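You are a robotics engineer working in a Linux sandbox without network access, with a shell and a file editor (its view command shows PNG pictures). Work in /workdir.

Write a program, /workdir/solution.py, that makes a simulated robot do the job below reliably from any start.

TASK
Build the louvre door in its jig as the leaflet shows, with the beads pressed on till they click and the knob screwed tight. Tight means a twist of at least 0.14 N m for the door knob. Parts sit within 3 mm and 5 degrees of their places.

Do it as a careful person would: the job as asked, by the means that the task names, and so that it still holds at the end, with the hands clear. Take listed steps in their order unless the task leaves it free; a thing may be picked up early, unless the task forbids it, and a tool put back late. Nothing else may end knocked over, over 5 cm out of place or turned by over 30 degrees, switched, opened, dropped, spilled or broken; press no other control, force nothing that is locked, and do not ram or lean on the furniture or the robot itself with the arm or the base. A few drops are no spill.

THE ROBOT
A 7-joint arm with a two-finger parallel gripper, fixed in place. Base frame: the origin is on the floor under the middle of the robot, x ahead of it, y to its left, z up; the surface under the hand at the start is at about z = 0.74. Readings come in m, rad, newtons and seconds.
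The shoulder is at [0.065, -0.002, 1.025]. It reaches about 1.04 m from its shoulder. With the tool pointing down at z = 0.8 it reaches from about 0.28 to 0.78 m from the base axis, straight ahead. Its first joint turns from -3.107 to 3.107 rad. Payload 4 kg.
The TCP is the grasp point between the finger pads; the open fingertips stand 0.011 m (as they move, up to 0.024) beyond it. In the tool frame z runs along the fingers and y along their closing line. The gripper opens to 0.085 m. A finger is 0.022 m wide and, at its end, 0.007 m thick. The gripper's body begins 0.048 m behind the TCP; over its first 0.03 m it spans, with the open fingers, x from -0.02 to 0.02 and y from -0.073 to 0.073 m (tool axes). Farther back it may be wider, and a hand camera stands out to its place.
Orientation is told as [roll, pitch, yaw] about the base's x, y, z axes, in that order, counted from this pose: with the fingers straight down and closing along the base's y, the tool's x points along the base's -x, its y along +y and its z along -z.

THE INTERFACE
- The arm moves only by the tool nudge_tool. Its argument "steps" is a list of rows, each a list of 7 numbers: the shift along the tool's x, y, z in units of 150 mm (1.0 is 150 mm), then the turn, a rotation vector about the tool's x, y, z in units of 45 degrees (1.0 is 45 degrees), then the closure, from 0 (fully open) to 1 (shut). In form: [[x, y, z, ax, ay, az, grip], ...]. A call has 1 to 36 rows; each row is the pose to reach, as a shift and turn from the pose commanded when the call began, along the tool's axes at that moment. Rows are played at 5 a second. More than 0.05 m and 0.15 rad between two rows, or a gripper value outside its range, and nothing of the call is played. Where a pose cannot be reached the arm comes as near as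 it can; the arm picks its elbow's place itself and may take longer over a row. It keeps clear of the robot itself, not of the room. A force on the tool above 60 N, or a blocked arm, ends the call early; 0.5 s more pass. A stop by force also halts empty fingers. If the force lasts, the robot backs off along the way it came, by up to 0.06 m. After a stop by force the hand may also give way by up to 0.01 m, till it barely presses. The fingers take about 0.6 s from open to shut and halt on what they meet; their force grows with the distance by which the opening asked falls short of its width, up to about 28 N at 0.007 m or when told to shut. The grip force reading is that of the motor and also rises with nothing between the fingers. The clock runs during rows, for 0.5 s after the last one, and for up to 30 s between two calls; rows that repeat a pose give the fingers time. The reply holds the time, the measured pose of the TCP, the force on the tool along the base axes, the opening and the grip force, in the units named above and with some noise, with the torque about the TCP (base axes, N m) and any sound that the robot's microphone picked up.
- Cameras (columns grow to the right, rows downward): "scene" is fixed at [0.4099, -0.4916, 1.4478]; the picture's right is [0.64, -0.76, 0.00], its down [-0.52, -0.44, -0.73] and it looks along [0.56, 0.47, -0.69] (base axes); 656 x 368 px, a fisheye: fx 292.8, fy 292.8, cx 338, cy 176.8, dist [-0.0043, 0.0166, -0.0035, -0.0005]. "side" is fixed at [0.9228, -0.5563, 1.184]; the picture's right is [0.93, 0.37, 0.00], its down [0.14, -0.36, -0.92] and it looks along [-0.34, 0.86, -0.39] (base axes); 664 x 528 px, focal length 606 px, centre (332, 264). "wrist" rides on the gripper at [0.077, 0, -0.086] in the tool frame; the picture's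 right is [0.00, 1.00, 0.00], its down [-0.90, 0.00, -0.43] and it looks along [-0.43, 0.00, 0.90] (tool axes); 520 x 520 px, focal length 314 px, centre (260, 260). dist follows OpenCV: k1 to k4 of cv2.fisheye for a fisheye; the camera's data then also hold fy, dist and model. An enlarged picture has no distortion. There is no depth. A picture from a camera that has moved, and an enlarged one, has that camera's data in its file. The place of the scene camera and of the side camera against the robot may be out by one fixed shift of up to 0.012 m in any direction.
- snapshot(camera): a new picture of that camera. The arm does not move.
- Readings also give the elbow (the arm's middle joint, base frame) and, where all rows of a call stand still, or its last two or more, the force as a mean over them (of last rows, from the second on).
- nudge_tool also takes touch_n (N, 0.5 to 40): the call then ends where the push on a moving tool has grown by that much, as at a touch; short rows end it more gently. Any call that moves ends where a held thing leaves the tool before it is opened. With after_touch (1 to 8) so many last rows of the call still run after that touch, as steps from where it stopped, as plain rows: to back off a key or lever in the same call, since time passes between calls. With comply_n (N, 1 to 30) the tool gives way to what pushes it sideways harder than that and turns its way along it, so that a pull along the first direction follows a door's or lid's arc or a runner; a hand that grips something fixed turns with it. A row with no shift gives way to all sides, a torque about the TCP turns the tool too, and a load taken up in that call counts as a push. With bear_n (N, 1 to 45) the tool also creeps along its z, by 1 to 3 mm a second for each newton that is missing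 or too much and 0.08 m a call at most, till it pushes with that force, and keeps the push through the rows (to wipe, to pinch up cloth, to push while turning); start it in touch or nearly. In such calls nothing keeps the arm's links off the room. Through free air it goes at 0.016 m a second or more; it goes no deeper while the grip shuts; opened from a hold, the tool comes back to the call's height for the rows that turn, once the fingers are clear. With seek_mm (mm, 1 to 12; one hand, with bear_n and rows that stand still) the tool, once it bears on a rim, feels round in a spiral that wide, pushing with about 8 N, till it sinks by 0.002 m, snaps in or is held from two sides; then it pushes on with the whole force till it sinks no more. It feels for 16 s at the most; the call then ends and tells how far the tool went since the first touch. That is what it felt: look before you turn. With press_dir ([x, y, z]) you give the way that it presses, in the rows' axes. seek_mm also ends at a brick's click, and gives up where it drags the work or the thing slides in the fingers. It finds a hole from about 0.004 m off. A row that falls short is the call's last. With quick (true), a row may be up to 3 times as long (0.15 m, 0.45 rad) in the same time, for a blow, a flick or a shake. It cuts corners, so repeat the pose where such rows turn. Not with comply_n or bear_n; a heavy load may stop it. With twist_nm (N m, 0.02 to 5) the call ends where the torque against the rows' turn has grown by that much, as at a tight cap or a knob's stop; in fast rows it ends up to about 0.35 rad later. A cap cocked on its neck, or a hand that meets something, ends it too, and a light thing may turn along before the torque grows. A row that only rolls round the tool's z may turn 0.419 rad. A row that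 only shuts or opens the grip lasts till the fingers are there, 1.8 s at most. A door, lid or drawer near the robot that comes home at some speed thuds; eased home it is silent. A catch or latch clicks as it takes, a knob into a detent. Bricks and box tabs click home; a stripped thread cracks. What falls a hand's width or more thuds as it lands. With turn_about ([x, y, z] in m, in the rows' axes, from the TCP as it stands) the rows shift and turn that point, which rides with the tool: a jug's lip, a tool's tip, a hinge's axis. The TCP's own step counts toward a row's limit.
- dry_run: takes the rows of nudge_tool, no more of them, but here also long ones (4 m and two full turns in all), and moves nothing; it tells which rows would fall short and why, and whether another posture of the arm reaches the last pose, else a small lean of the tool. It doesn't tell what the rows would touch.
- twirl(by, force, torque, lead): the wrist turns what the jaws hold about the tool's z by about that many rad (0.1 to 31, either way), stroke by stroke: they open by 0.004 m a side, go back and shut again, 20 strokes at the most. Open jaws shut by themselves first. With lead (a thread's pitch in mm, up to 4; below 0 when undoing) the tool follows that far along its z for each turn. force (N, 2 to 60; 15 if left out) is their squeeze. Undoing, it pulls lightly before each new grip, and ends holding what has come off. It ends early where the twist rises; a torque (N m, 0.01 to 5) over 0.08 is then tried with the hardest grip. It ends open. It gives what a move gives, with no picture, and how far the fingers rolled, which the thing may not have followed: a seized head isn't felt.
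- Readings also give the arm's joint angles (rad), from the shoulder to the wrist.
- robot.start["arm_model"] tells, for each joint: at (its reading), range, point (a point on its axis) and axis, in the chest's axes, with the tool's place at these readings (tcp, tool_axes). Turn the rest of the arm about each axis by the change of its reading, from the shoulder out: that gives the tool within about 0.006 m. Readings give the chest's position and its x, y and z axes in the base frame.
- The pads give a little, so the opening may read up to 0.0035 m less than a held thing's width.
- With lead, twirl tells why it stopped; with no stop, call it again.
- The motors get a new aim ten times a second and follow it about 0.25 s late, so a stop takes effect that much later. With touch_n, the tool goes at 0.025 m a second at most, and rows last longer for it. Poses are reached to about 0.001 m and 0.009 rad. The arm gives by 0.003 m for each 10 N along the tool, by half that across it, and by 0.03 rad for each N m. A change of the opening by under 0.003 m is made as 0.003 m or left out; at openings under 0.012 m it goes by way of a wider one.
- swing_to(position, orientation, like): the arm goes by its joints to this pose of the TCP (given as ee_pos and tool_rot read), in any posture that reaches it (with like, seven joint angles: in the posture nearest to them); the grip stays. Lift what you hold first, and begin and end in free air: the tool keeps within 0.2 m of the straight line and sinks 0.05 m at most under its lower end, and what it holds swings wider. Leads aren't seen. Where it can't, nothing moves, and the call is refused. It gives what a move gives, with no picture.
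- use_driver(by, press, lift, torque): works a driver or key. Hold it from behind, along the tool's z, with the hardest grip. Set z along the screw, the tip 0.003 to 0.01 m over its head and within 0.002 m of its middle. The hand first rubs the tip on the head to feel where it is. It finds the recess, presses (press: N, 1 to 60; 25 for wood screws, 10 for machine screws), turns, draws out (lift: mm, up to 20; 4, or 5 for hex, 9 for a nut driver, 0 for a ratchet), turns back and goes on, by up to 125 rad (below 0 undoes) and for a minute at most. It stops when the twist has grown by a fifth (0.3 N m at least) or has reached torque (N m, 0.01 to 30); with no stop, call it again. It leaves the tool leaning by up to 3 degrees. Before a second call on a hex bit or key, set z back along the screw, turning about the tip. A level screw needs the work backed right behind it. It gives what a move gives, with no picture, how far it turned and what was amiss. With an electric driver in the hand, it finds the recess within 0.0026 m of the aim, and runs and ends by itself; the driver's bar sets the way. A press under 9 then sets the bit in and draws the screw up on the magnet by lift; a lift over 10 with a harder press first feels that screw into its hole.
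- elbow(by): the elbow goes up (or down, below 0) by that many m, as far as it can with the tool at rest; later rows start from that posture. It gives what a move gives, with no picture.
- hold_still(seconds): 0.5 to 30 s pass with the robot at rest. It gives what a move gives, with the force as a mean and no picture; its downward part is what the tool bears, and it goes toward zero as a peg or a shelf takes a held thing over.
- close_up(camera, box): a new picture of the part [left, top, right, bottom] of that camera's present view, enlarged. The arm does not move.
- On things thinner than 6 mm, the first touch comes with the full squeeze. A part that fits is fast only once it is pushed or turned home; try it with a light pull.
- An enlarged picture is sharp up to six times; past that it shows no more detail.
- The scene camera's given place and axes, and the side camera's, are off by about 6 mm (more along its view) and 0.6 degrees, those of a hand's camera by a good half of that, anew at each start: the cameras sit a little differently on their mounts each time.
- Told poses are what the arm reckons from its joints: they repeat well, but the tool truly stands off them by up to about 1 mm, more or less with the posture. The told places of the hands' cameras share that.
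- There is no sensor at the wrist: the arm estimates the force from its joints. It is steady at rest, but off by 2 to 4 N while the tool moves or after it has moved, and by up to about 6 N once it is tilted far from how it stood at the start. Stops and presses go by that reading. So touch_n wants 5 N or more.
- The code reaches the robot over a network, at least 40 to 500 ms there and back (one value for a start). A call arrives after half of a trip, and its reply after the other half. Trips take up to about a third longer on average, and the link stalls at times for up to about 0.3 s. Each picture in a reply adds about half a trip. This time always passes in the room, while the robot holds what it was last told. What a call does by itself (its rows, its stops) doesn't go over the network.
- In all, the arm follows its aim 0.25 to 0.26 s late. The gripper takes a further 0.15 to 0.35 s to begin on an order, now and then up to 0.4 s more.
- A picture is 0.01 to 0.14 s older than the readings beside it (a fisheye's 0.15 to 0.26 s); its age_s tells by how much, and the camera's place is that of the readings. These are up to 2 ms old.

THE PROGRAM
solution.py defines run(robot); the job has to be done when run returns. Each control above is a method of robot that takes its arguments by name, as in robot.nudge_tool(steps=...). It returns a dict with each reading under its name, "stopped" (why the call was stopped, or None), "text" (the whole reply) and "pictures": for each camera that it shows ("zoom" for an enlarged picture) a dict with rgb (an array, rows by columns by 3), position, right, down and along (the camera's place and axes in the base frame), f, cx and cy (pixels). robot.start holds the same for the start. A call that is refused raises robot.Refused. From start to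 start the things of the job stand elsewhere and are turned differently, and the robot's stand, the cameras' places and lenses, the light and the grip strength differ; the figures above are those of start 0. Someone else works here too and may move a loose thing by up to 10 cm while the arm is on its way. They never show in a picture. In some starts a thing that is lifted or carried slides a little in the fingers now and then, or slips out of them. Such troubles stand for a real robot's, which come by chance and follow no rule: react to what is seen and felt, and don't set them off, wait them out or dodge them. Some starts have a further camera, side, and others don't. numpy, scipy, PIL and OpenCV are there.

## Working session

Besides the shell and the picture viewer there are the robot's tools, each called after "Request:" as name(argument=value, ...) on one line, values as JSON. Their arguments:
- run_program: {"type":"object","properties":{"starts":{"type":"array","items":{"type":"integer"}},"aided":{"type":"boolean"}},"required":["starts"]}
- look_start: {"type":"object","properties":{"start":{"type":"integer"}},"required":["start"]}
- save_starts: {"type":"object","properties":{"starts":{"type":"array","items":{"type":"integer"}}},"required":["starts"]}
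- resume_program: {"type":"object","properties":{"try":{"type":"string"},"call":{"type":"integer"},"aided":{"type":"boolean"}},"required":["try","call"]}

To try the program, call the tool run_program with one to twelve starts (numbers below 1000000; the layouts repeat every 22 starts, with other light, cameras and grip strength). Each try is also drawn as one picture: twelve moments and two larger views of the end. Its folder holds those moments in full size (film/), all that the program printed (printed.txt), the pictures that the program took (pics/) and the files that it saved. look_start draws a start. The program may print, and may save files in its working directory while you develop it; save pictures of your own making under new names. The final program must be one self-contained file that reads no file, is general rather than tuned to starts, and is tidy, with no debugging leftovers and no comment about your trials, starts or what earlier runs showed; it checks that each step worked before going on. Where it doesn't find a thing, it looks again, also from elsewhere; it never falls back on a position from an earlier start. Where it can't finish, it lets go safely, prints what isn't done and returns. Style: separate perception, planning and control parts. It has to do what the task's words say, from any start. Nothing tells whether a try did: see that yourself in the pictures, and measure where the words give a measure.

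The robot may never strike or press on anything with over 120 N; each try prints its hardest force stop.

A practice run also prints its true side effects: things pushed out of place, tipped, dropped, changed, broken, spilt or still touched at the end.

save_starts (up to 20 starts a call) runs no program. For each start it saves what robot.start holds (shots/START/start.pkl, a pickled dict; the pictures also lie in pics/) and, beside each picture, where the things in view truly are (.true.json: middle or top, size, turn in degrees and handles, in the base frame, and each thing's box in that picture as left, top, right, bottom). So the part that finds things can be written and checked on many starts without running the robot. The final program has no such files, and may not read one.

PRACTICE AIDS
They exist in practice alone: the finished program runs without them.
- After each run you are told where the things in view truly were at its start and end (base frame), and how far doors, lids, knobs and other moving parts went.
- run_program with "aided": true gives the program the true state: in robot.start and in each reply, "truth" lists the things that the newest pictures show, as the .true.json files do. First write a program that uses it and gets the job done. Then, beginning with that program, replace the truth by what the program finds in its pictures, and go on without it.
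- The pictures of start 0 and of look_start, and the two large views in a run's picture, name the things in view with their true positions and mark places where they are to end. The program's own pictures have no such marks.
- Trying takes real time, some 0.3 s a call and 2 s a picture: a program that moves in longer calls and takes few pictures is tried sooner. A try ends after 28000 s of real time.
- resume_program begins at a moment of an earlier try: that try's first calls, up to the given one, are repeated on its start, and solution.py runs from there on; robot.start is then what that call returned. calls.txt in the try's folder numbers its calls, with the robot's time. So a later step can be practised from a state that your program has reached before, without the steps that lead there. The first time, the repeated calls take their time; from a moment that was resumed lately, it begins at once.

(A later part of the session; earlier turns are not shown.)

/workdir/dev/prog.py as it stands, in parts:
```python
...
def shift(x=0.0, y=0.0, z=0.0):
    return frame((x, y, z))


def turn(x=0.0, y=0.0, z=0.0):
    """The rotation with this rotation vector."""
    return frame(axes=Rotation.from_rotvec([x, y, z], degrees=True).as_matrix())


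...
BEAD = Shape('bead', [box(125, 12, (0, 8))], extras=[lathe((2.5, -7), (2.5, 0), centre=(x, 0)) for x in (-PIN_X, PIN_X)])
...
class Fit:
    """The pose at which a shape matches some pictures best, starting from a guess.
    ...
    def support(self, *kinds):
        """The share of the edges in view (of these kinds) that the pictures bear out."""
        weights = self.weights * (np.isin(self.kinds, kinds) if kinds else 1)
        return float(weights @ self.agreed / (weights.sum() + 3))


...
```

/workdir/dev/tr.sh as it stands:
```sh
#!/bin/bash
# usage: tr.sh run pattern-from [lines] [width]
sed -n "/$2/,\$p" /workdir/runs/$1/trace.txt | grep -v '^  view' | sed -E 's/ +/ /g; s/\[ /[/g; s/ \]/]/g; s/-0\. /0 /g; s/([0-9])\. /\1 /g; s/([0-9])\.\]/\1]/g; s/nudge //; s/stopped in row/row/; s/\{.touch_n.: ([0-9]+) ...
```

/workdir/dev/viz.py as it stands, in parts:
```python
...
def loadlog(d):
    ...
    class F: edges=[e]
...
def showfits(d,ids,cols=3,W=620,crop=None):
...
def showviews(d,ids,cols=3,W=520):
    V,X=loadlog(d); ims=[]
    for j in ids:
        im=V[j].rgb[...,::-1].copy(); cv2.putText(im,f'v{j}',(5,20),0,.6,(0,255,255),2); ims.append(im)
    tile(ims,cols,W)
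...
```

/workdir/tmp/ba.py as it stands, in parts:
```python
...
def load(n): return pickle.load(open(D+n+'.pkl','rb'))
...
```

View /workdir/tmp/a.png

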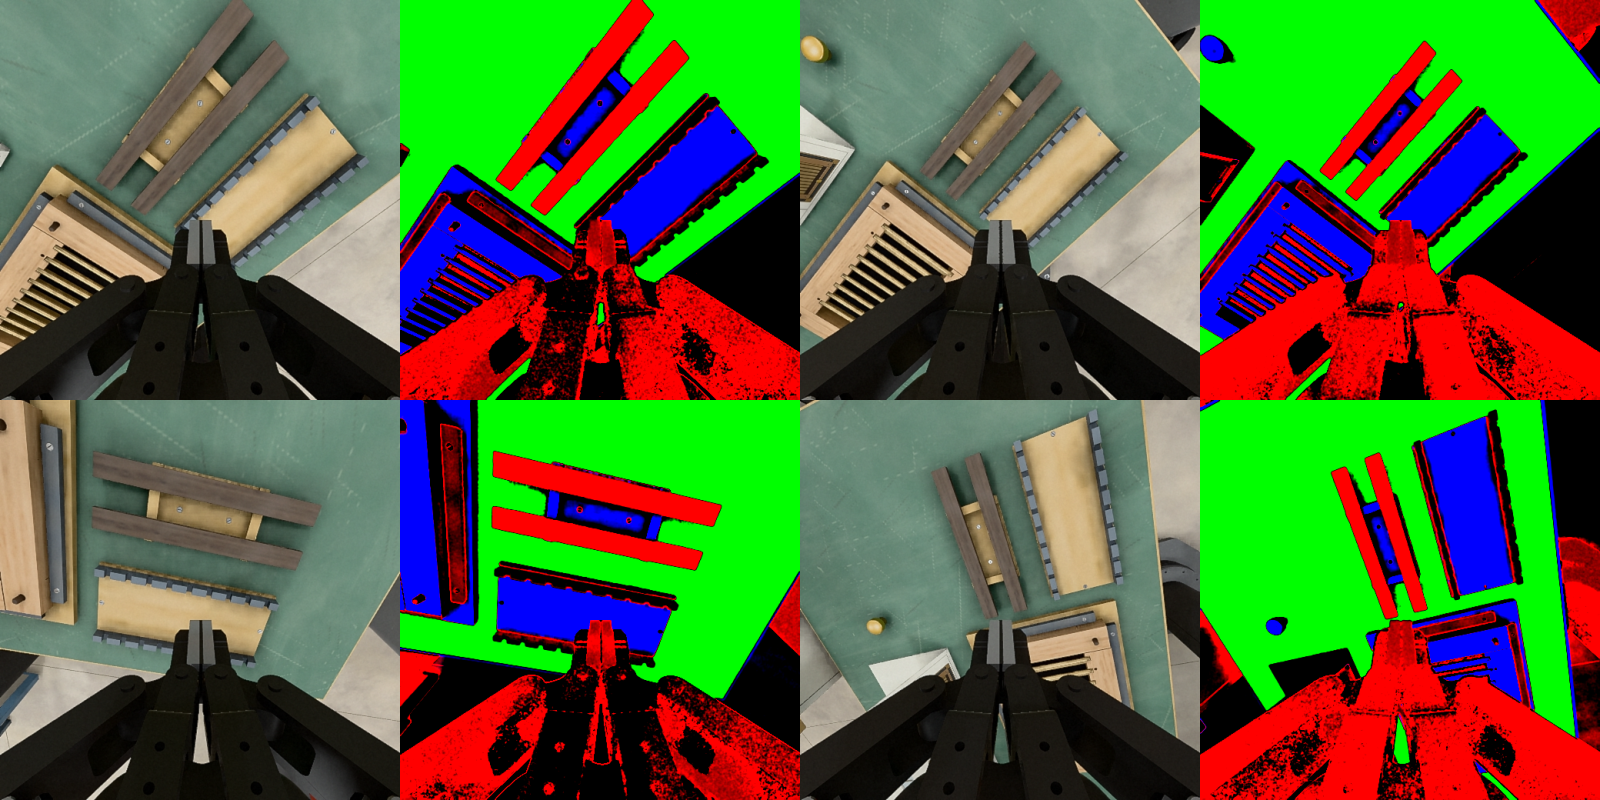

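```bash
cd /workdir && grep -n "!!\|==" runs/019_start7/trace.txt | sed -n 9,22p | tr '\n' ';'; echo; dev/tr.sh 019_start7 '== 13' 62 200
```

```text
230:== 8 slat [0];251:== 9 slat [1];272:== 10 slat [2];293:== 11 slat [3];314:== 12 slat [4];335:== 13 slat [5];356:== 14 slat [6];377:== 15 slat [7];398:!! the slat does not go home;399:== 15 slat [7];421:!! the slat does not go home;422:== 15 slat [7];423:!! no way to take the slat;424:== 16 slat [8];
== 13 slat [5]
 #266 n=4 F=[-1.2 0.6 -0.3] gap=12.9 | err=[0.1 -0.2 -0.2 0.1 0.1 -0.1]
 #267 n=13 F=[-0.9 0.4 0] gap=12.9 | err=[0.5 0.4 0.9 0.2 0.2 0]
 fit70 slat v[66] d=[0.01 0.09 0.11 0 0 0.04] sup=0.92/0.00 n=90
 #269 n=12 T9 F=[0 -0.2 0.9] gap=12.9 | err=[0.3 0.8 0.7 0.2 0.1 -0.1]
 #270 n=4 F=[0 -0.1 0.9] gap=5.9 | err=[0.4 0.7 0.6 0.2 0.1 -0.1]
 #271 n=6 F=[-0.4 -0.1 -1.2] gap=5.9 | err=[0.6 0.4 0 0.2 0.1 -0.1] part=[371.4 -94.4 43.2]
 #272 n=13 F=[-0.4 0.5 0.5] gap=5.9 | err=[0.5 0 0.3 0 -0.1 0] part=[51.5 -15.6 45.3]
 fit71 slat v[67] d=[-0.22 -0.36 1.17 0 0 -0.12] sup=0.96/0.00 n=71
 #274 n=26 T14 F=[-1.1 -2 0.8] gap=5.9 | err=[-0.5 0.2 -0.4 -0.1 -0.1 -0.1] part=[35.8 0.7 29.2]
 #275 n=8 T10 F=[2 -2.2 0.2] gap=5.9 | err=[0.5 0.2 -0.3 -0.1 0 0] part=[22.8 0.5 16.1]
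 #276 n=4 F=[2.1 -1.8 0.3] gap=11.9 | err=[0.5 0.3 -0.2 -0.1 0 0]
 #277 n=7 F=[1.1 0.6 -0.3] gap=11.9 | err=[0.4 0.1 -0.6 -0.1 0 0]
 fit72 slat v[68] d=[-0.01 -0.79 0.2 0.01 0 -0.04] sup=0.90/0.00 n=84
 #279 n=4 F=[1.4 0.9 -0.4] gap=0.0 | err=[0.3 0.1 -0.5 -0.1 0 0]
 #280 n=6 F=[2.1 -0.6 -0.2] gap=0.0 | err=[0.8 -0.1 -0.7 -0.1 0 -0.1]
 #281 n=11 T10 F=[2.3 -2.5 -0.1] gap=0.0 | err=[0.2 0.6 -0.2 0 0 -0]
 #282 n=6 F=[-0.5 0 -0.3] gap=0.0 | err=[0.8 0.2 -0.2 0 0 -0]
== 14 slat [6]
 #283 n=4 F=[-0.2 0.1 -0.1] gap=12.9 | err=[0.5 0.1 0 0 0 -0]
 #284 n=13 F=[1 1.5 0.8] gap=12.9 | err=[-0.4 0.2 0.8 0.2 0 -0.2]
 fit73 slat v[69] d=[0.32 -0.01 0.05 0 -0.01 0.02] sup=0.95/0.00 n=90
 #286 n=12 T9 F=[1.1 -0.1 1] gap=12.9 | err=[0.5 -0.4 0.5 0.2 0.1 -0.1]
 #287 n=4 F=[1.1 -0.1 1] gap=5.9 | err=[0.6 -0.5 0.2 0.2 0.1 -0.1]
 #288 n=6 F=[0.6 0.3 -0.9] gap=5.9 | err=[0.8 0.2 -0.3 0.2 0.1 -0.1] part=[397.3 -93.9 43.3]
 #289 n=21 F=[-0.3 -0.2 0.2] gap=5.9 | err=[-0.2 -0.4 0.3 -0.1 0.1 0] part=[77.4 -16.1 45.5]
 fit74 slat v[70] d=[-0.35 -0.28 1.2 0 0 -0.15] sup=0.93/0.00 n=71
 #291 n=26 T14 F=[0.2 -2.7 -0.6] gap=5.9 | err=[0 -0.1 -0.5 -0.1 0.1 0.1] part=[61.7 1.3 29.6]
 #292 n=8 T10 F=[1.4 -2 1.1] gap=5.9 | err=[0.5 0.1 -0.5 0 0.2 -0] part=[48.7 0.7 16.4]
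 #293 n=4 F=[1.3 -1.8 1.2] gap=11.9 | err=[0.5 0.1 -0.5 0 0.2 -0]
 #294 n=7 F=[0.3 0.4 -0.6] gap=11.9 | err=[0.4 0.2 0 0 0.2 -0]
 fit75 slat v[71] d=[0.47 -0.79 0.16 0.01 -0.01 0.04] sup=0.93/0.00 n=84
 #296 n=4 F=[0.5 0.4 -0.6] gap=0.0 | err=[0.3 0.1 0.1 0 0.2 -0]
 #297 n=6 F=[1 -0.4 0.6] gap=0.0 | err=[-0.3 0 -0.2 -0.1 0 0]
 #298 n=11 T10 F=[1.8 -0.6 0.6] gap=0.0 | err=[-0.3 0.6 -0.1 0 0 0]
 #299 n=6 F=[-0.7 -0.4 -0.5] gap=0.0 | err=[0.6 -0.3 -0.4 0 0 0]
== 15 slat [7]
 #300 n=4 F=[-1.1 -0.5 -0.8] gap=12.9 | err=[0.4 -0.2 -0.2 0 0 0]
 #301 n=13 F=[1.1 2 -0.2] gap=12.9 | err=[0.9 0.1 0.6 0 0.2 -0]
 fit76 slat v[72] d=[0.11 0.24 0.18 0 0 -0.04] sup=0.96/0.00 n=90
 #303 n=12 T9 F=[1.9 -0.1 1.5] gap=12.9 | err=[0.3 0.3 0.6 0 0.1 -0.1]
 #304 n=4 F=[1.9 0 1.5] gap=5.9 | err=[0.4 0.3 0.2 0 0.1 -0.1]
 #305 n=6 F=[1.8 -0.7 -0.4] gap=5.9 | err=[0.3 0.1 0.1 0 0.1 -0.1] part=[423.1 -94.6 43.1]
 #306 n=22 F=[-0.2 -0.6 -0.3] gap=5.9 | err=[0.7 0 -0.4 -0.2 -0.3 -0.1] part=[104.1 -15.5 45.7]
 fit77 slat v[73] d=[-0.34 -0.3 0.1 0 0 -0.14] sup=0.94/0.00 n=69
 #308 n=25 T14 F=[1.8 -0.3 -0.3] gap=5.9 | err=[0.5 -0.5 -0.2 -0.1 0 0] part=[87.2 1.8 29.6]
 #309 n=8 T10 F=[-1 -4.2 4.6] gap=5.9 | err=[-1.4 -0.5 -3.1 0 0.3 -0.3] part=[76.2 -1.1 18.7]
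 #310 n=4 F=[1.1 -0.7 0.2] gap=11.9 | err=[-1.5 -0.6 -3 0 0.3 -0.6]
 #311 n=7 F=[-1.1 0 -0.1] gap=11.9 | err=[0.1 -0.1 0.2 0.1 0 -0.2]
 fit78 slat v[74] d=[0.26 2.05 -0.19 -0.01 0 1.18] sup=0.81/0.00 n=84
 #313 n=4 F=[-1.2 0.1 -0.3] gap=0.0 | err=[0.1 -0.1 0.1 0.1 0 -0.2]
 #314 n=6 F=[0.6 0.1 -0.1] gap=0.0 | err=[0.6 0.5 -0.4 0.1 0.2 0.2]
 #315 n=11 T10 F=[0.8 -0.9 1.6] gap=0.0 row 10: TOUCH' | err=[-0.8 6.6 -15.4 0.1 0.2 0.2]
 #316 n=5 F=[-0.3 0.5 -1.4] gap=0.0 | err=[0 0 0.6 0.1 0.2 0.2]
!! the slat does not go home
== 15 slat [7]
 #317 n=4 F=[-0.4 0.7 -1.6] gap=14.9 | err=[0 -0.1 0.3 0.1 0.2 0.2]
 #318 n=13 F=[1.2 1.5 0.4] gap=14.9 | err=[0.3 0.1 -0.2 0.2 0.1 -0.1]
 fit79 slat v[75] d=[0.36 0.15 -0.01 0 -0.01 0.08] sup=0.96/0.00 n=94
 #320 n=12 T9 F=[1.4 0 1.3] gap=14.9 | err=[0.7 -0.1 0 0 0 -0.1]
 #321 n=4 F=[1.3 0 1.3] gap=5.9 | err=[0.6 -0.1 0.2 0 0 -0.1]
 #322 n=6 F=[0.6 -0.3 -0.4] gap=5.9 | err=[1.3 0 0 0 0 -0.1] part=[449.1 -93.5 43.2]
```

```bash
cd /workdir && python3 -c "
import sys; sys.path.insert(0,'dev')
from viz import *
showfits('019_start7',[74,77,78],3,600)"; dev/tr.sh 019_start7 '#322 ' 12 200
```

```text
 #322 n=6 F=[0.6 -0.3 -0.4] gap=5.9 | err=[1.3 0 0 0 0 -0.1] part=[449.1 -93.5 43.2]
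 #323 n=22 F=[-2.1 0.4 1.9] gap=5.9 | err=[0.9 -1.1 -0.3 0 0 -0.2] part=[103.3 -15.2 46.6]
 #324 n=3 F=[-1.4 0.8 2.7] gap=5.9 | err=[-0.1 -0.1 -0.8 0 0.1 -0.4] part=[104.3 -16.2 46.1]
 fit80 slat v[76] d=[-0.7 -0.35 -0.24 0 0 0.41] sup=0.94/0.00 n=80
 #326 n=26 T14 F=[-0.5 -2 -0.3] gap=5.9 | err=[-0.7 0.6 0.4 -0.1 -0.1 0.3] part=[87.5 0.6 28.3]
 #327 n=8 T10 F=[1.2 -1.2 0.3] gap=5.9 row 6: TOUCH' | err=[3.3 0.5 -14.5 -0.2 0.2 0.2] part=[85.3 0.9 26.2]
 #328 n=4 F=[1.7 -0.5 -0.1] gap=11.9 | err=[-0.3 0.6 -0.1 -0.2 0.2 0.2]
 #329 n=7 F=[0.6 0.8 -0.7] gap=11.9 | err=[-0.6 0.5 0.4 -0.2 0.2 0.2]
 fit81 slat v[77] d=[1.26 3.71 0.06 -0.03 0.01 0.18] sup=0.49/0.00 n=80
 #331 n=4 F=[0.7 0.9 -0.7] gap=0.0 | err=[-0.4 0.5 0.4 -0.1 0.2 0.1]
 #332 n=6 F=[1.5 0.2 0] gap=0.0 | err=[-0.4 0.3 0.2 -0.2 -0.2 0.1]
 #333 n=11 T10 F=[0.3 0.5 0.7] gap=0.0 row 10: TOUCH' | err=[2.4 5.7 -12.2 -0.6 0.1 0.1]
```

View /workdir/tmp/a.png

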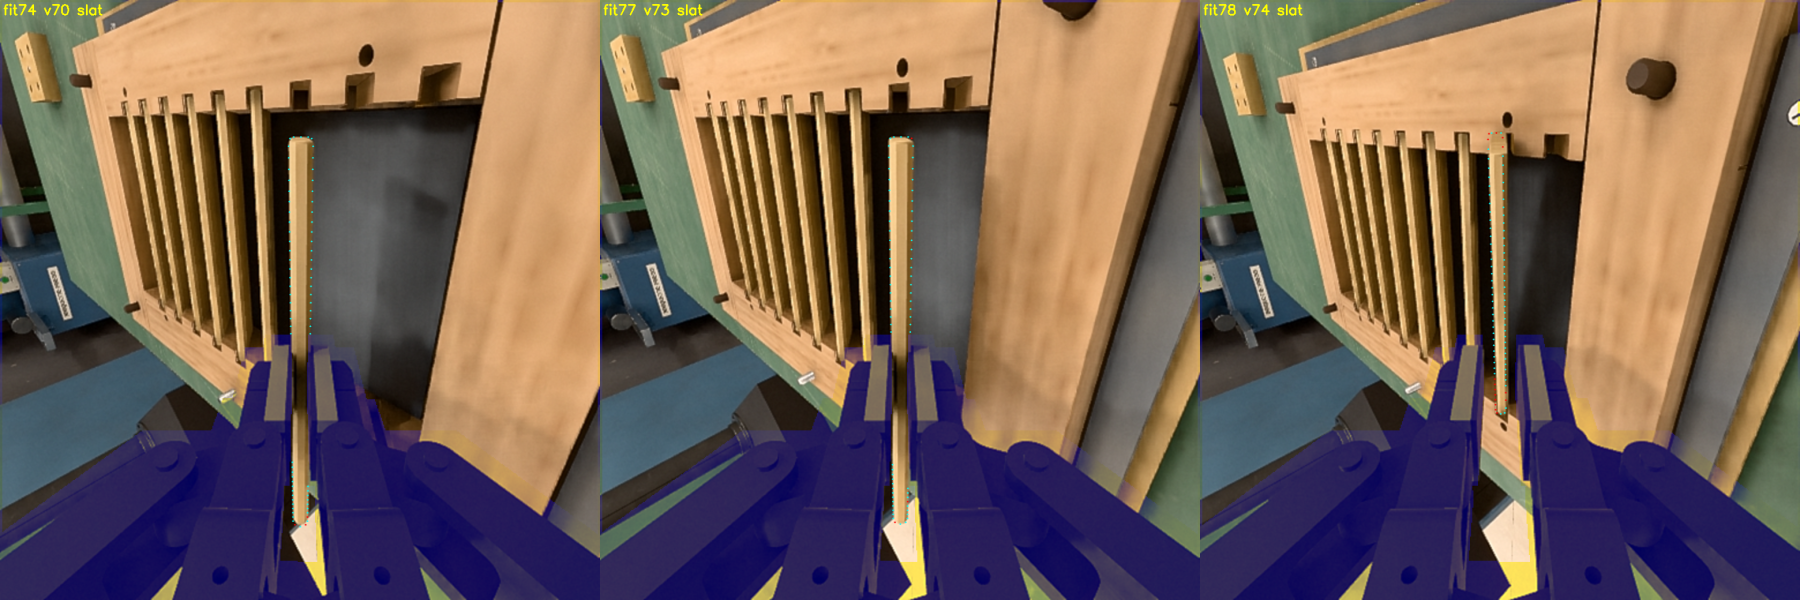

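```bash
cd /workdir && dev/tr.sh 019_start18 '== 0' 75 190 | grep -v "sup=0.[0-5]"; python3 -c "
import sys; sys.path.insert(0,'dev')
from viz import *
V,X=loadlog('019_start18'); print(len(V)); showviews('019_start18',range(len(V)-8,len(V)),4,450)"
```

```text
== 0 stile []
 #36 n=21 F=[0.4 -0.3 -0.9] gap=85.1 | err=[0.7 -0.1 1 -0.2 -0.2 0.3]
 #37 n=3 F=[-0.1 0.5 -1.6] gap=85.1 | err=[-0.2 -0.6 0.4 0.1 0.1 -0.1]
 fit6 knob stile v[16] d=[-2.93 1.39 0 0 0 -0.68] sup=0.63/0.55 n=198
 #39 n=5 F=[-0.7 -0.1 -1.2] gap=85.1 | err=[-0.7 0.3 0.4 -0.2 -0.2 -0.3]
 fit14 knob stile v[17] d=[-1.34 2.26 0 0 0 -0.71] sup=0.61/0.54 n=211
 #41 n=14 F=[0.2 0.2 -0.9] gap=85.1 | err=[-0.2 0.3 0.7 0.1 0 0]
 fit22 knob stile v[18] d=[1.62 -0.64 0.01 0 0 -0.25] sup=0.76/0.77 n=206
 fit23 knob stile v[18] d=[-6.38 -0.64 0.01 0 0 -0.25] sup=0.76/0.77 n=206
 fit28 plain stile v[18] d=[-1.66 0.7 0.01 0 0 -0.26] sup=0.60/0.27 n=206
 fit29 plain stile v[18] d=[6.33 0.7 0.01 0 0 -0.26] sup=0.60/0.27 n=206
 #43 n=4 F=[0.3 0.2 -0.9] gap=64.1 | err=[-0.1 0.3 0.3 0.1 0 0.1]
 #44 n=16 F=[0.5 -0.7 -0.2] gap=64.1 | err=[-1 -0.2 0.2 0 -0.2 -0.2]
!! the knob stile is no longer where it was
== 0 stile []
 #46 n=10 F=[-0.7 0 -1.9] gap=64.1 | err=[0 -0.5 -0.1 -0.1 0.1 -0.1]
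 #48 n=5 F=[0.3 -0.8 -0.5] gap=64.1 | err=[0.1 0.2 0 -0.1 0.1 -0.1]
 #50 n=14 F=[2.1 -1 -0] gap=64.1 | err=[0.2 0 -0.2 0.2 -0.1 0.1]
 #52 n=23 F=[-0.9 -1.9 -2] gap=64.1 | err=[0 -0.3 -0.3 -0.2 -0.2 -0.1]
 fit31 knob stile v[23] d=[-1.13 0.7 0.01 0 0 -0.31] sup=0.70/0.17 n=192
 fit33 knob stile v[23] d=[1.13 -0.65 0.01 0 0 -0.3] sup=0.76/0.37 n=196
 fit34 knob stile v[23] d=[-5.23 -0.23 0 0 0 -0.29] sup=0.68/0.43 n=199
 fit35 plain stile v[23] d=[-1.22 0.41 0.01 0 0 -0.3] sup=0.90/0.85 n=196
 fit37 plain stile v[23] d=[1.13 -0.7 0.01 0 0 -0.31] sup=0.71/0.17 n=191
 #54 n=4 F=[-1.1 -2.1 -2.1] gap=64.1 | err=[0 -0.1 -0.1 -0.1 -0.2 -0.2]
 #55 n=11 F=[1 0.6 -0.9] gap=64.1 | err=[-1.5 0.9 0.1 -0.2 -0.4 0.2]
 #56 n=3 F=[1.9 0.4 -0.7] gap=64.1 | err=[0.6 -0.3 0.1 0.2 -0.1 -0.3]
 fit39 plain stile v[24] d=[-1.61 -0.07 0.45 0.02 -0.04 -0.14] sup=0.88/0.84 n=270
 #58 n=12 T9 F=[-1.4 0.4 -0.6] gap=64.1 row 12: TOUCH' | err=[0.5 -1.1 -6.6 -0.5 0.7 -0.4]
 #59 n=6 F=[-0.3 0.4 -1] gap=64.4 | err=[0.7 -1.2 0.2 -0.3 0.7 -0.3]
 #60 n=3 F=[1.6 -0.1 -0.5] gap=64.1 | err=[-0.6 -0.2 0.2 0.2 -0.1 0.1]
!! something is in the way at the plain stile
== 0 stile []
 #61 n=10 F=[0.6 -1.2 -1.4] gap=64.1 | err=[0.1 0.5 0.1 0.1 -0.2 0]
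 fit40 knob stile v[25] d=[-6.18 0.42 0.01 0 0 0.85] sup=0.64/0.14 n=210
 fit42 knob stile v[25] d=[6.16 -0.4 0.01 0 0 0.86] sup=0.71/0.33 n=208
 fit43 knob stile v[25] d=[0.57 -0.59 0 0 0 0.86] sup=0.65/0.33 n=211
 fit44 plain stile v[25] d=[-6.18 0.36 0 0 0 0.86] sup=0.87/0.82 n=209
 fit46 plain stile v[25] d=[6.18 -0.41 0.01 0 0 0.85] sup=0.65/0.14 n=209
 #63 n=4 F=[0.3 -1.5 -2] gap=64.1 | err=[0.1 0.4 0.3 0.1 -0.2 0]
 #64 n=10 F=[1 0 -0.7] gap=64.1 | err=[-0.2 -0.2 0.6 0.2 0.2 -0.3]
 fit48 plain stile v[26] d=[-1.27 -0.28 0.37 0.03 -0.04 0.14] sup=0.89/0.85 n=272
 #66 n=12 T9 F=[-0.4 -1.1 7.1] gap=65.2 | err=[0.2 -0.5 -6.2 -0.6 0.4 -0.1]
 #67 n=4 F=[-1.2 -2.9 12.3] gap=44.0 | err=[0.6 -0.4 -9.4 -0.2 0.2 -0.1]
 #68 n=7 F=[0.2 -1.8 -3] gap=44.0 | err=[0.1 0 -0.6 0 0 -0] part=[-321.8 -16.9 33.8]
 #69 n=19 F=[0.2 -0.4 -3.6] gap=44.0 | err=[0 -0.1 1.1 -0.2 -0.1 0.1] part=[0 88 20.9]
 #70 n=3 F=[-0.4 0.5 -3.1] gap=44.0 | err=[0.3 -0.4 -0.8 0.3 0.3 -0.4] part=[0.5 88.5 22.8]
 fit49 plain stile v[27] d=[-2.27 0.34 -6.81 1.83 2.43 -0.16] sup=0.89/0.97 n=216
 #72 n=13 T12 F=[-1.2 -1.4 -2.2] gap=44.0 row 11: TOUCH' | err=[0.2 1.8 -14.4 -0.5 0 -0] part=[-0.4 87.3 7.5]
!! the stile does not go down
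28
```

View /workdir/tmp/a.png

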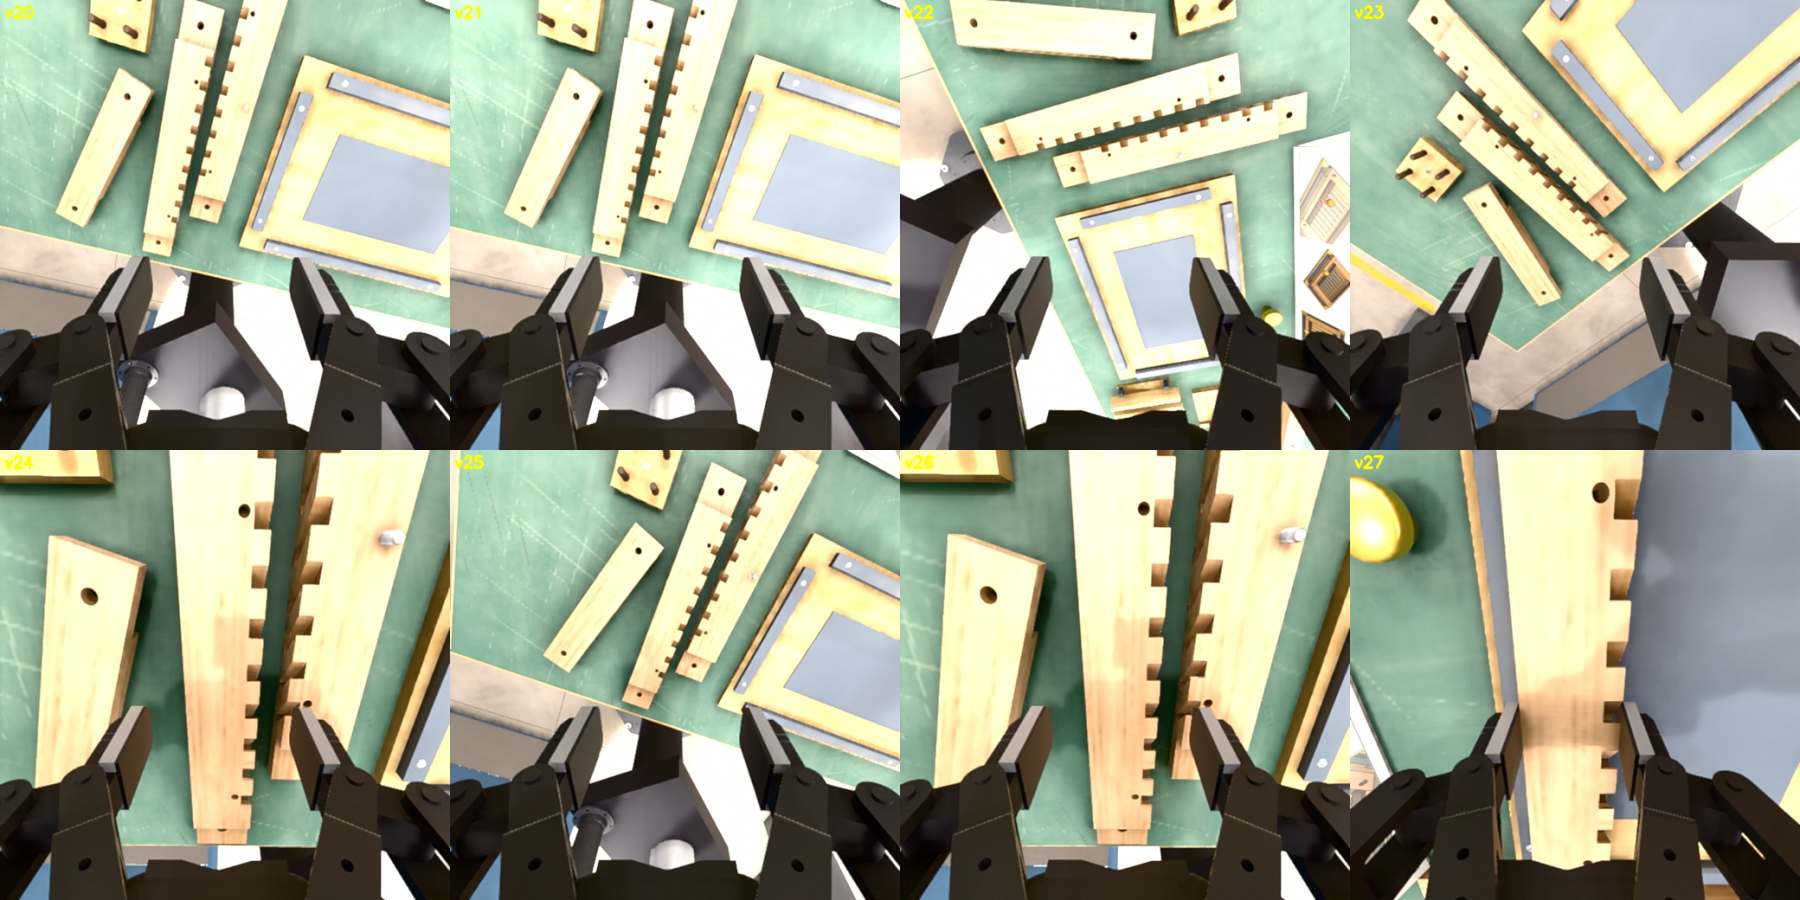

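```bash
cd /workdir && dev/tr.sh 019_start7 '== 17' 75 170 | grep -v "sup=0.[0-4]"; sed -n '/== 17/,/== 18/p' runs/019_start7/trace.txt | grep "^  view" | cut -d' ' -f4 | tr '\n' ' '
```

```text
== 17 bead ['plain stile']
 #335 n=14 F=[0.8 2 -0.1] gap=0.0 | err=[-0.6 0.7 0.3 -0.2 -0.1 0]
 #337 n=21 F=[-0.1 -0.5 1.3] gap=0.0 
 #338 n=6 F=[1.2 0.7 0.2] gap=0.0 | err=[0.2 -0.4 0.4 0.3 0.2 0.1]
 #340 n=21 F=[1.1 0.9 0.3] gap=0.0 
 #341 n=11 F=[2 -0.1 0.4] gap=0.0 | err=[0.3 0.6 0.1 -0.4 -0.2 -0.1]
 fit83 bead v[79, 80] d=[0.3 -0.3 0 0.01 0 -0.06] sup=0.93/0.00 n=281
 fit84 bead v[79, 80] d=[0.32 -1.17 0.01 0.02 0 -0.05] sup=0.50/0.00 n=273
 fit85 bead v[79, 80] d=[1.84 -0.55 -0.01 0 0 -0.07] sup=0.84/0.00 n=281
 #343 n=4 F=[2 0 0.6] gap=39.9 | err=[0.1 0.4 0.3 -0.3 -0.1 -0]
 #344 n=19 F=[1.3 1.6 -1] gap=39.9 | err=[-1.1 -0.3 0.8 0.6 0.1 0.2]
 #345 n=3 F=[1 0.6 -0.9] gap=39.9 | err=[0.6 -0.1 -0.9 -0.1 -0.2 -0.1]
 fit86 bead v[81] d=[-0.01 -0.98 -0.44 -0.01 -0.01 -0.21] sup=0.64/0.00 n=150
 #347 n=12 T9 F=[-0.2 1.1 2] gap=39.9 | err=[-0.1 -0.2 -0.1 -0.3 -0.2 -0]
 #348 n=4 F=[0.6 1.2 4] gap=0.0 | err=[3.1 1.7 -5.2 -0.5 0.1 -0.1]
 #349 n=4 F=[0.8 0.6 -0] gap=39.9 | err=[3.1 1.5 -5.1 -0.7 0 -0.1]
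 #350 n=7 F=[1.1 1 -0.6] gap=39.9 | err=[0.4 -0.2 -0.5 -0.3 0 -0]
!! the fingers have missed the bead
== 17 bead ['plain stile']
 #351 n=14 F=[1.4 0.4 -0.1] gap=39.9 | err=[0.2 0 0.2 -0.1 0.1 -0.2]
 #353 n=9 F=[0.6 1.2 0.9] gap=39.9 | err=[-0.1 0.3 -0.1 -0.2 0.2 -0.1]
 #355 n=7 F=[1.8 0.2 -0.3] gap=39.9 | err=[-0.2 -0.8 0.3 -0.2 -0.1 0.1]
 fit87 bead v[83, 84] d=[-0.04 0.62 0.01 0 0 0.1] sup=0.58/0.00 n=290
 fit89 bead v[83, 84] d=[-0.86 2.01 -0.03 0.02 0 0.02] sup=0.92/0.00 n=278
 #357 n=4 F=[2.1 -0.4 -0.2] gap=39.9 | err=[0 -0.5 0.3 -0.1 -0.1 0.1]
 #358 n=18 F=[1.1 1.9 -0.4] gap=39.9 | err=[-0.3 -0.2 0.4 0.3 0.2 0]
 fit91 bead v[85] d=[0.08 -1.07 -0.38 0.03 0 0.1] sup=0.97/0.00 n=150
 #360 n=12 T9 F=[0.9 1.4 1.4] gap=39.9 | err=[-0.1 -0.6 -0.4 0.1 -0.1 0.2]
 #361 n=4 F=[1.1 0.9 3.6] gap=7.9 | err=[0.8 3.6 -5.5 -0.4 0 0.2]
 #362 n=4 F=[1.3 1.2 -0.5] gap=39.9 | err=[0.8 3.6 -5.7 -0.4 0 0.2]
 #363 n=7 F=[2.3 0.8 -0.5] gap=39.9 | err=[0.3 0 0 0.2 -0.1 0.2]
!! the fingers have missed the bead
== 17 bead ['plain stile']
 #364 n=12 F=[1 0.6 0.5] gap=39.9 | err=[0.4 -0.2 -0.1 -0.1 -0.1 -0]
 #366 n=22 F=[2.4 0.8 1.7] gap=39.9 
 #367 n=4 F=[1 0.7 0.6] gap=39.9 | err=[0.4 0.3 -0.2 -0.3 -0.1 0.1]
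 #369 n=21 F=[2.8 1.9 -1.3] gap=39.9 
 #370 n=11 F=[1.4 1.5 0.4] gap=39.9 | err=[0.5 -0.4 -0.1 0.5 -0.1 0.1]
 fit93 bead v[87, 88] d=[-0.17 0.45 -0.01 0.03 0 -0.06] sup=0.97/0.00 n=280
 fit94 bead v[87, 88] d=[-0.15 -0.25 0.02 0.01 0 -0.03] sup=0.54/0.00 n=274
 fit95 bead v[87, 88] d=[-1.56 0.19 0 0.01 0 -0.05] sup=0.88/0.00 n=280
 #372 n=4 F=[1.3 1.1 0.6] gap=39.9 | err=[0.3 -0.2 -0.2 0.4 -0.1 0.1]
 #373 n=19 F=[0.9 -0.3 0.5] gap=39.9 | err=[-0.5 0.1 -0.3 -0.2 -0.3 -0.1]
 fit96 bead v[89] d=[0.57 -0.13 -0.44 0 0.02 0.11] sup=0.98/0.00 n=129
 #375 n=12 T9 F=[0.7 0.9 1.1] gap=39.9 | err=[-0.7 0.4 -1.4 0 -0.3 -0]
 #376 n=4 F=[0.9 1 1] gap=24.1 | err=[-0.7 0.3 -1.6 0 -0.3 -0]
 #377 n=5 F=[1.8 1.5 -1.2] gap=24.1 | err=[-0.6 0.4 -1 -0.1 -0.4 -0] part=[410 120.4 24.7]
 #378 n=15 F=[1.2 1 -0.6] gap=24.1 | err=[0.8 0.4 -3.2 -0.1 -0.4 -0.2] part=[-0.6 102.7 65.3]
 #379 n=3 F=[1.2 0.7 0.3] gap=24.1 | err=[-0.5 0 0.3 0.3 0.3 -0.1] part=[-0.4 103.3 62.5]
 fit97 bead v[90] d=[-1.23 0.1 -0.11 0.07 0.89 0.18] sup=0.97/0.00 n=134
 fit98 plain stile v[90] d=[1.36 -0.39 0 0 0 0.01] sup=0.67/0.67 n=109
 #381 n=3 F=[2.1 2.4 0.9] gap=24.1 | err=[-0.4 0 0.4 -0.1 0.1 0.3] part=[0.9 78.1 60.2]
 #382 n=28 T10 F=[1.5 0.8 0.7] gap=24.1 row 23: TOUCH' | err=[4.3 -0.3 -12.8 -0.1 0.2 0.4] part=[1.1 78.2 36.4]
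 #384 n=2 {'bear_n': 12, 'seek_mm': 3} F=[0.3 1.6 8] gap=24.1 row 2: it sank and bears again, or is held from two sides; the commanded pose is now the measured one | err=
 #386 n=4 F=[0.9 1.9 1.2] gap=36.0 | err=[-0.3 0.2 0.7 0 0 0]
 #387 n=7 F=[1.6 0.5 -1.2] gap=36.0 | err=[0.2 0.2 0.6 0 0 0]
 fit99 bead v[93] d=[1.08 0.28 0.58 0 -0.02 0.3] sup=0.89/0.00 n=131
 #389 n=4 F=[1.9 0 -1.2] gap=0.0 | err=[0.2 0.2 0.7 0 0 0]
 #390 n=11 F=[0.2 0.9 0.1] gap=0.0 | err=[0.8 0.1 0.6 -0.1 -0.1 0]
 #391 n=4 F=[0.2 0.8 0.2] gap=0.0 | err=[0.6 0.1 0.2 0 0 0]
 #392 n=20 T40 F=[-1.7 0.4 5] gap=0.0 row 17: TOUCH' | err=[0.4 0 -33.1 -0.2 -0.2 -0.2]
 #393 n=4 F=[1.5 1.7 -1.4] gap=0.0 | err=[0.1 0.1 2.1 -0.1 -0.1 -0.2]
 #394 n=3 F=[1.3 2.1 -1.6] gap=0.0 | err=[-0.3 -0.3 -0.7 -0.1 -0.1 -0.2]
 #395 n=4 F=[1.4 2.2 -1.6] gap=0.0 | err=[-0.1 -0.2 -0.5 0 0 -0.1]
 #396 n=10 F=[2.6 -0.7 0.2] gap=0.0 | err=[0.2 0.1 -0.3 -0.1 0 0.3]
 #397 n=4 F=[2.6 -0.7 0.2] gap=0.0 | err=[0.3 0.2 -0.2 -0.1 -0.2 0.3]
 #398 n=20 T40 F=[-1.1 -0.2 4.1] gap=0.0 row 19: TOUCH' | err=[0 -0.1 -28.1 0 0.1 0.2]
 #399 n=4 F=[1.6 -0.1 -1.1] gap=0.0 | err=[0.1 -0.7 1.4 0.1 0.1 0.2]
 #400 n=3 F=[1 0.5 -1] gap=0.0 | err=[0.3 0.5 -0.7 0.1 0.1 0.2]
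 fit100 bead v[94] d=[-0.01 0.17 0.86 -0.01 -0.03 0.3] sup=0.82/0.00 n=104
== 18 bead ['knob stile']
78 79 80 81 82 83 84 85 86 87 88 89 90 91 92 93 94 
```

```bash
cd /workdir && python3 -c "
import sys; sys.path.insert(0,'dev')
from viz import *
showviews('019_start7',[79,81,85,89,90,92,93,94],4,450)"; grep -n -i "click\|sound\|thud" runs/019_start7/trace.txt runs/019_start7/calls.txt | head
```

```text
(no output)
```

View /workdir/tmp/a.png

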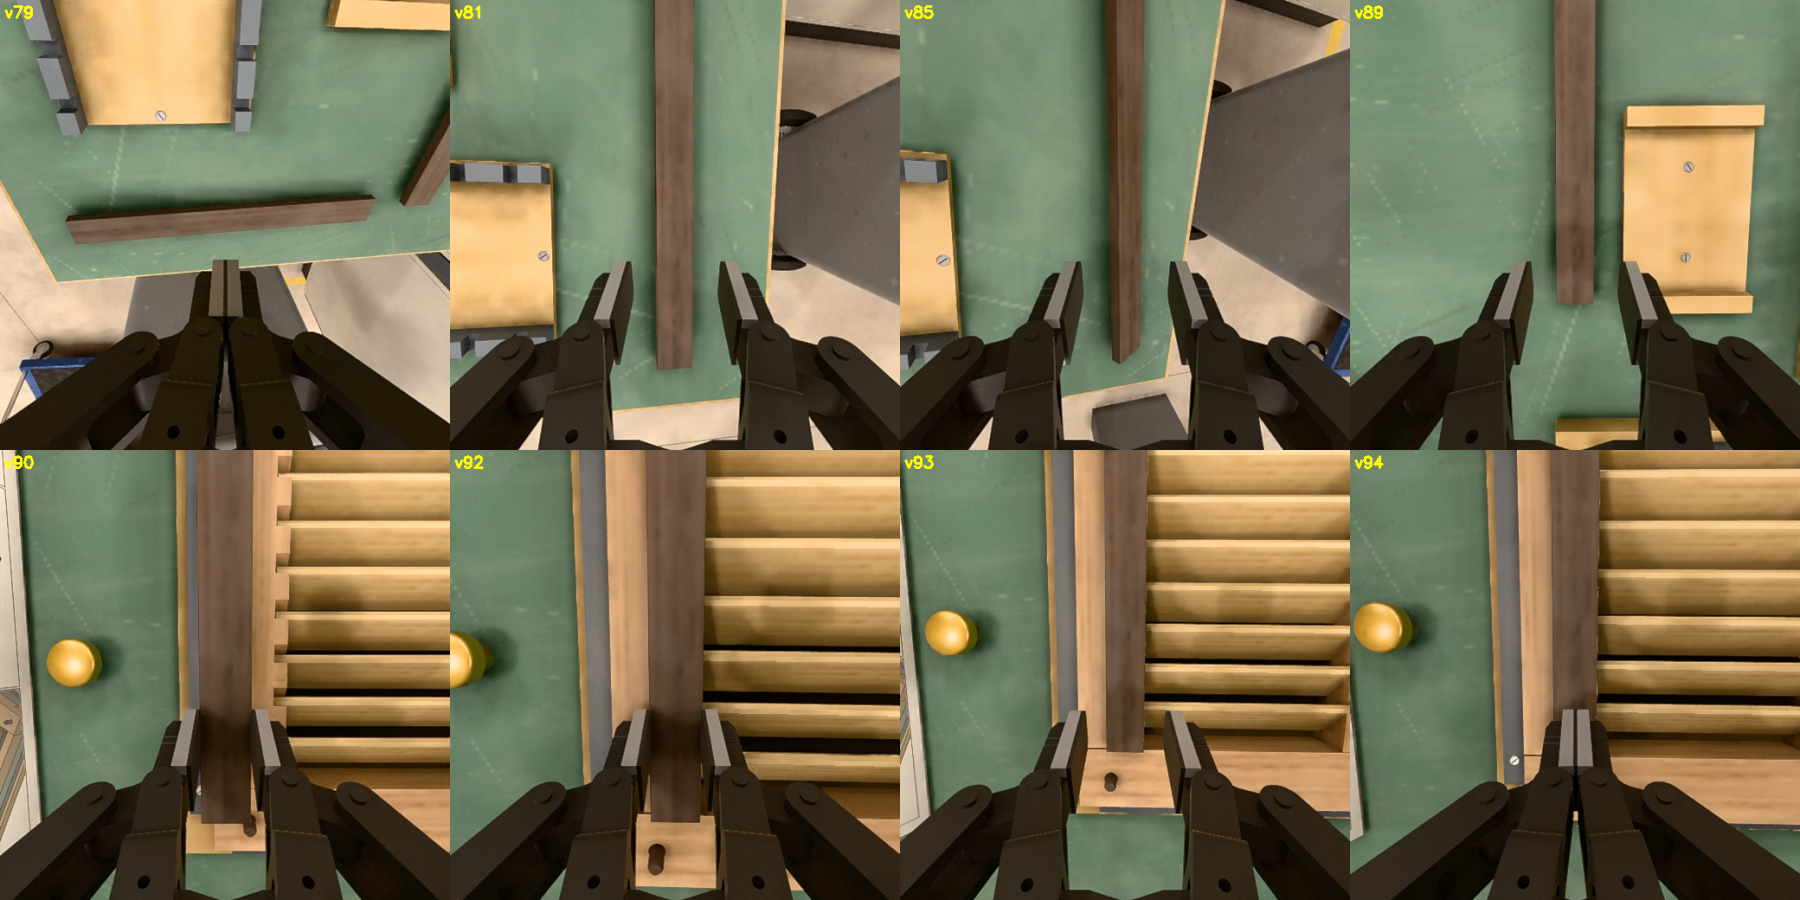

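```bash
cd /workdir && python3 - <<'E'
import json,glob,collections
n=0
for f in sorted(glob.glob('shots/*/pics/*.true.json')+glob.glob('shots/*/*.true.json')):
    d=json.load(open(f)); L=d if isinstance(d,list) else d.get('things',d)
    for t in L:
        if 'bead' in json.dumps(t) or 'door knob' in json.dumps(t):
            print(f,json.dumps(t)[:230]); n+=1
    if n>14: break
E
grep -n "^ *39[0-9]" runs/019_start7/calls.txt | cut -c1-250 | head -12; grep -A0 "#384" runs/019_start7/trace.txt | cut -c150-400
```

```text
390:390 908.2 s nudge_tool
391:391 909.8 s nudge_tool
392:392 914.0 s nudge_tool
393:393 915.5 s nudge_tool
394:394 916.9 s nudge_tool
395:395 918.4 s nudge_tool
396:396 921.1 s nudge_tool
397:397 922.7 s nudge_tool
398:398 927.2 s nudge_tool
399:399 928.8 s nudge_tool
anded pose is now the measured one  | err=[-4.6  1.3  5.7  1.4 -0.7 -0.1] part=[-1.5 78.7 28. ]
```

```bash
cd /workdir && cat > tmp/b2.py <<'E'
import sys; sys.path.insert(0,'dev')
from viz import *
V,X=loadlog('019_start7'); F=X['fits']
for i,vs in ((83,[79,80,81]),(89,[83,84,85]),(93,[87,88,89])):
    g=F[i][4]
    for dz in (-5,-2,0,2):
      for dr in ((0,) if i!=89 else (-15,0,15)):
        f=Fit([V[k] for k in vs],BEAD,shift(z=dz)@g@turn(x=dr),(3,3,3,8,.5,1),reach=3)
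        p=f.pose; print(i,dz,dr,'z',round(p[2,3]-740,1),'roll',round(np.degrees(np.arcsin(p[2,1])),1),'pitch',round(np.degrees(np.arcsin(p[2,0])),2),'sup',round(f.support(),2))
E
python3 tmp/b2.py
```

```text
83 -5 0 z 7.1 roll 1.5 pitch 0.1 sup 0.84
83 -2 0 z 6.2 roll -46.5 pitch 0.03 sup 0.78
83 0 0 z 7.1 roll 1.6 pitch 0.11 sup 0.83
83 2 0 z 7.1 roll 1.6 pitch 0.1 sup 0.83
89 -5 -15 z 7.1 roll 35.9 pitch 0.1 sup 0.96
89 -5 0 z 7.1 roll 35.9 pitch 0.1 sup 0.96
89 -5 15 z 0.0 roll 47.1 pitch -0.66 sup 0.6
89 -2 -15 z 7.1 roll 35.9 pitch 0.1 sup 0.96
89 -2 0 z 7.1 roll 35.9 pitch 0.1 sup 0.96
89 -2 15 z 7.1 roll 35.9 pitch 0.1 sup 0.96
89 0 -15 z 7.1 roll 35.9 pitch 0.1 sup 0.96
89 0 0 z 7.1 roll 35.9 pitch 0.1 sup 0.96
89 0 15 z 7.1 roll 35.9 pitch 0.1 sup 0.96
89 2 -15 z 7.1 roll 35.9 pitch 0.1 sup 0.96
89 2 0 z 7.1 roll 35.9 pitch 0.1 sup 0.96
89 2 15 z 10.9 roll 54.5 pitch 0.41 sup 0.83
93 -5 0 z 7.3 roll 2.9 pitch 0.1 sup 0.98
93 -2 0 z 7.3 roll 2.9 pitch 0.1 sup 0.98
93 0 0 z 7.3 roll 2.9 pitch 0.1 sup 0.98
93 2 0 z 9.9 roll 25.1 pitch -0.05 sup 0.72
```

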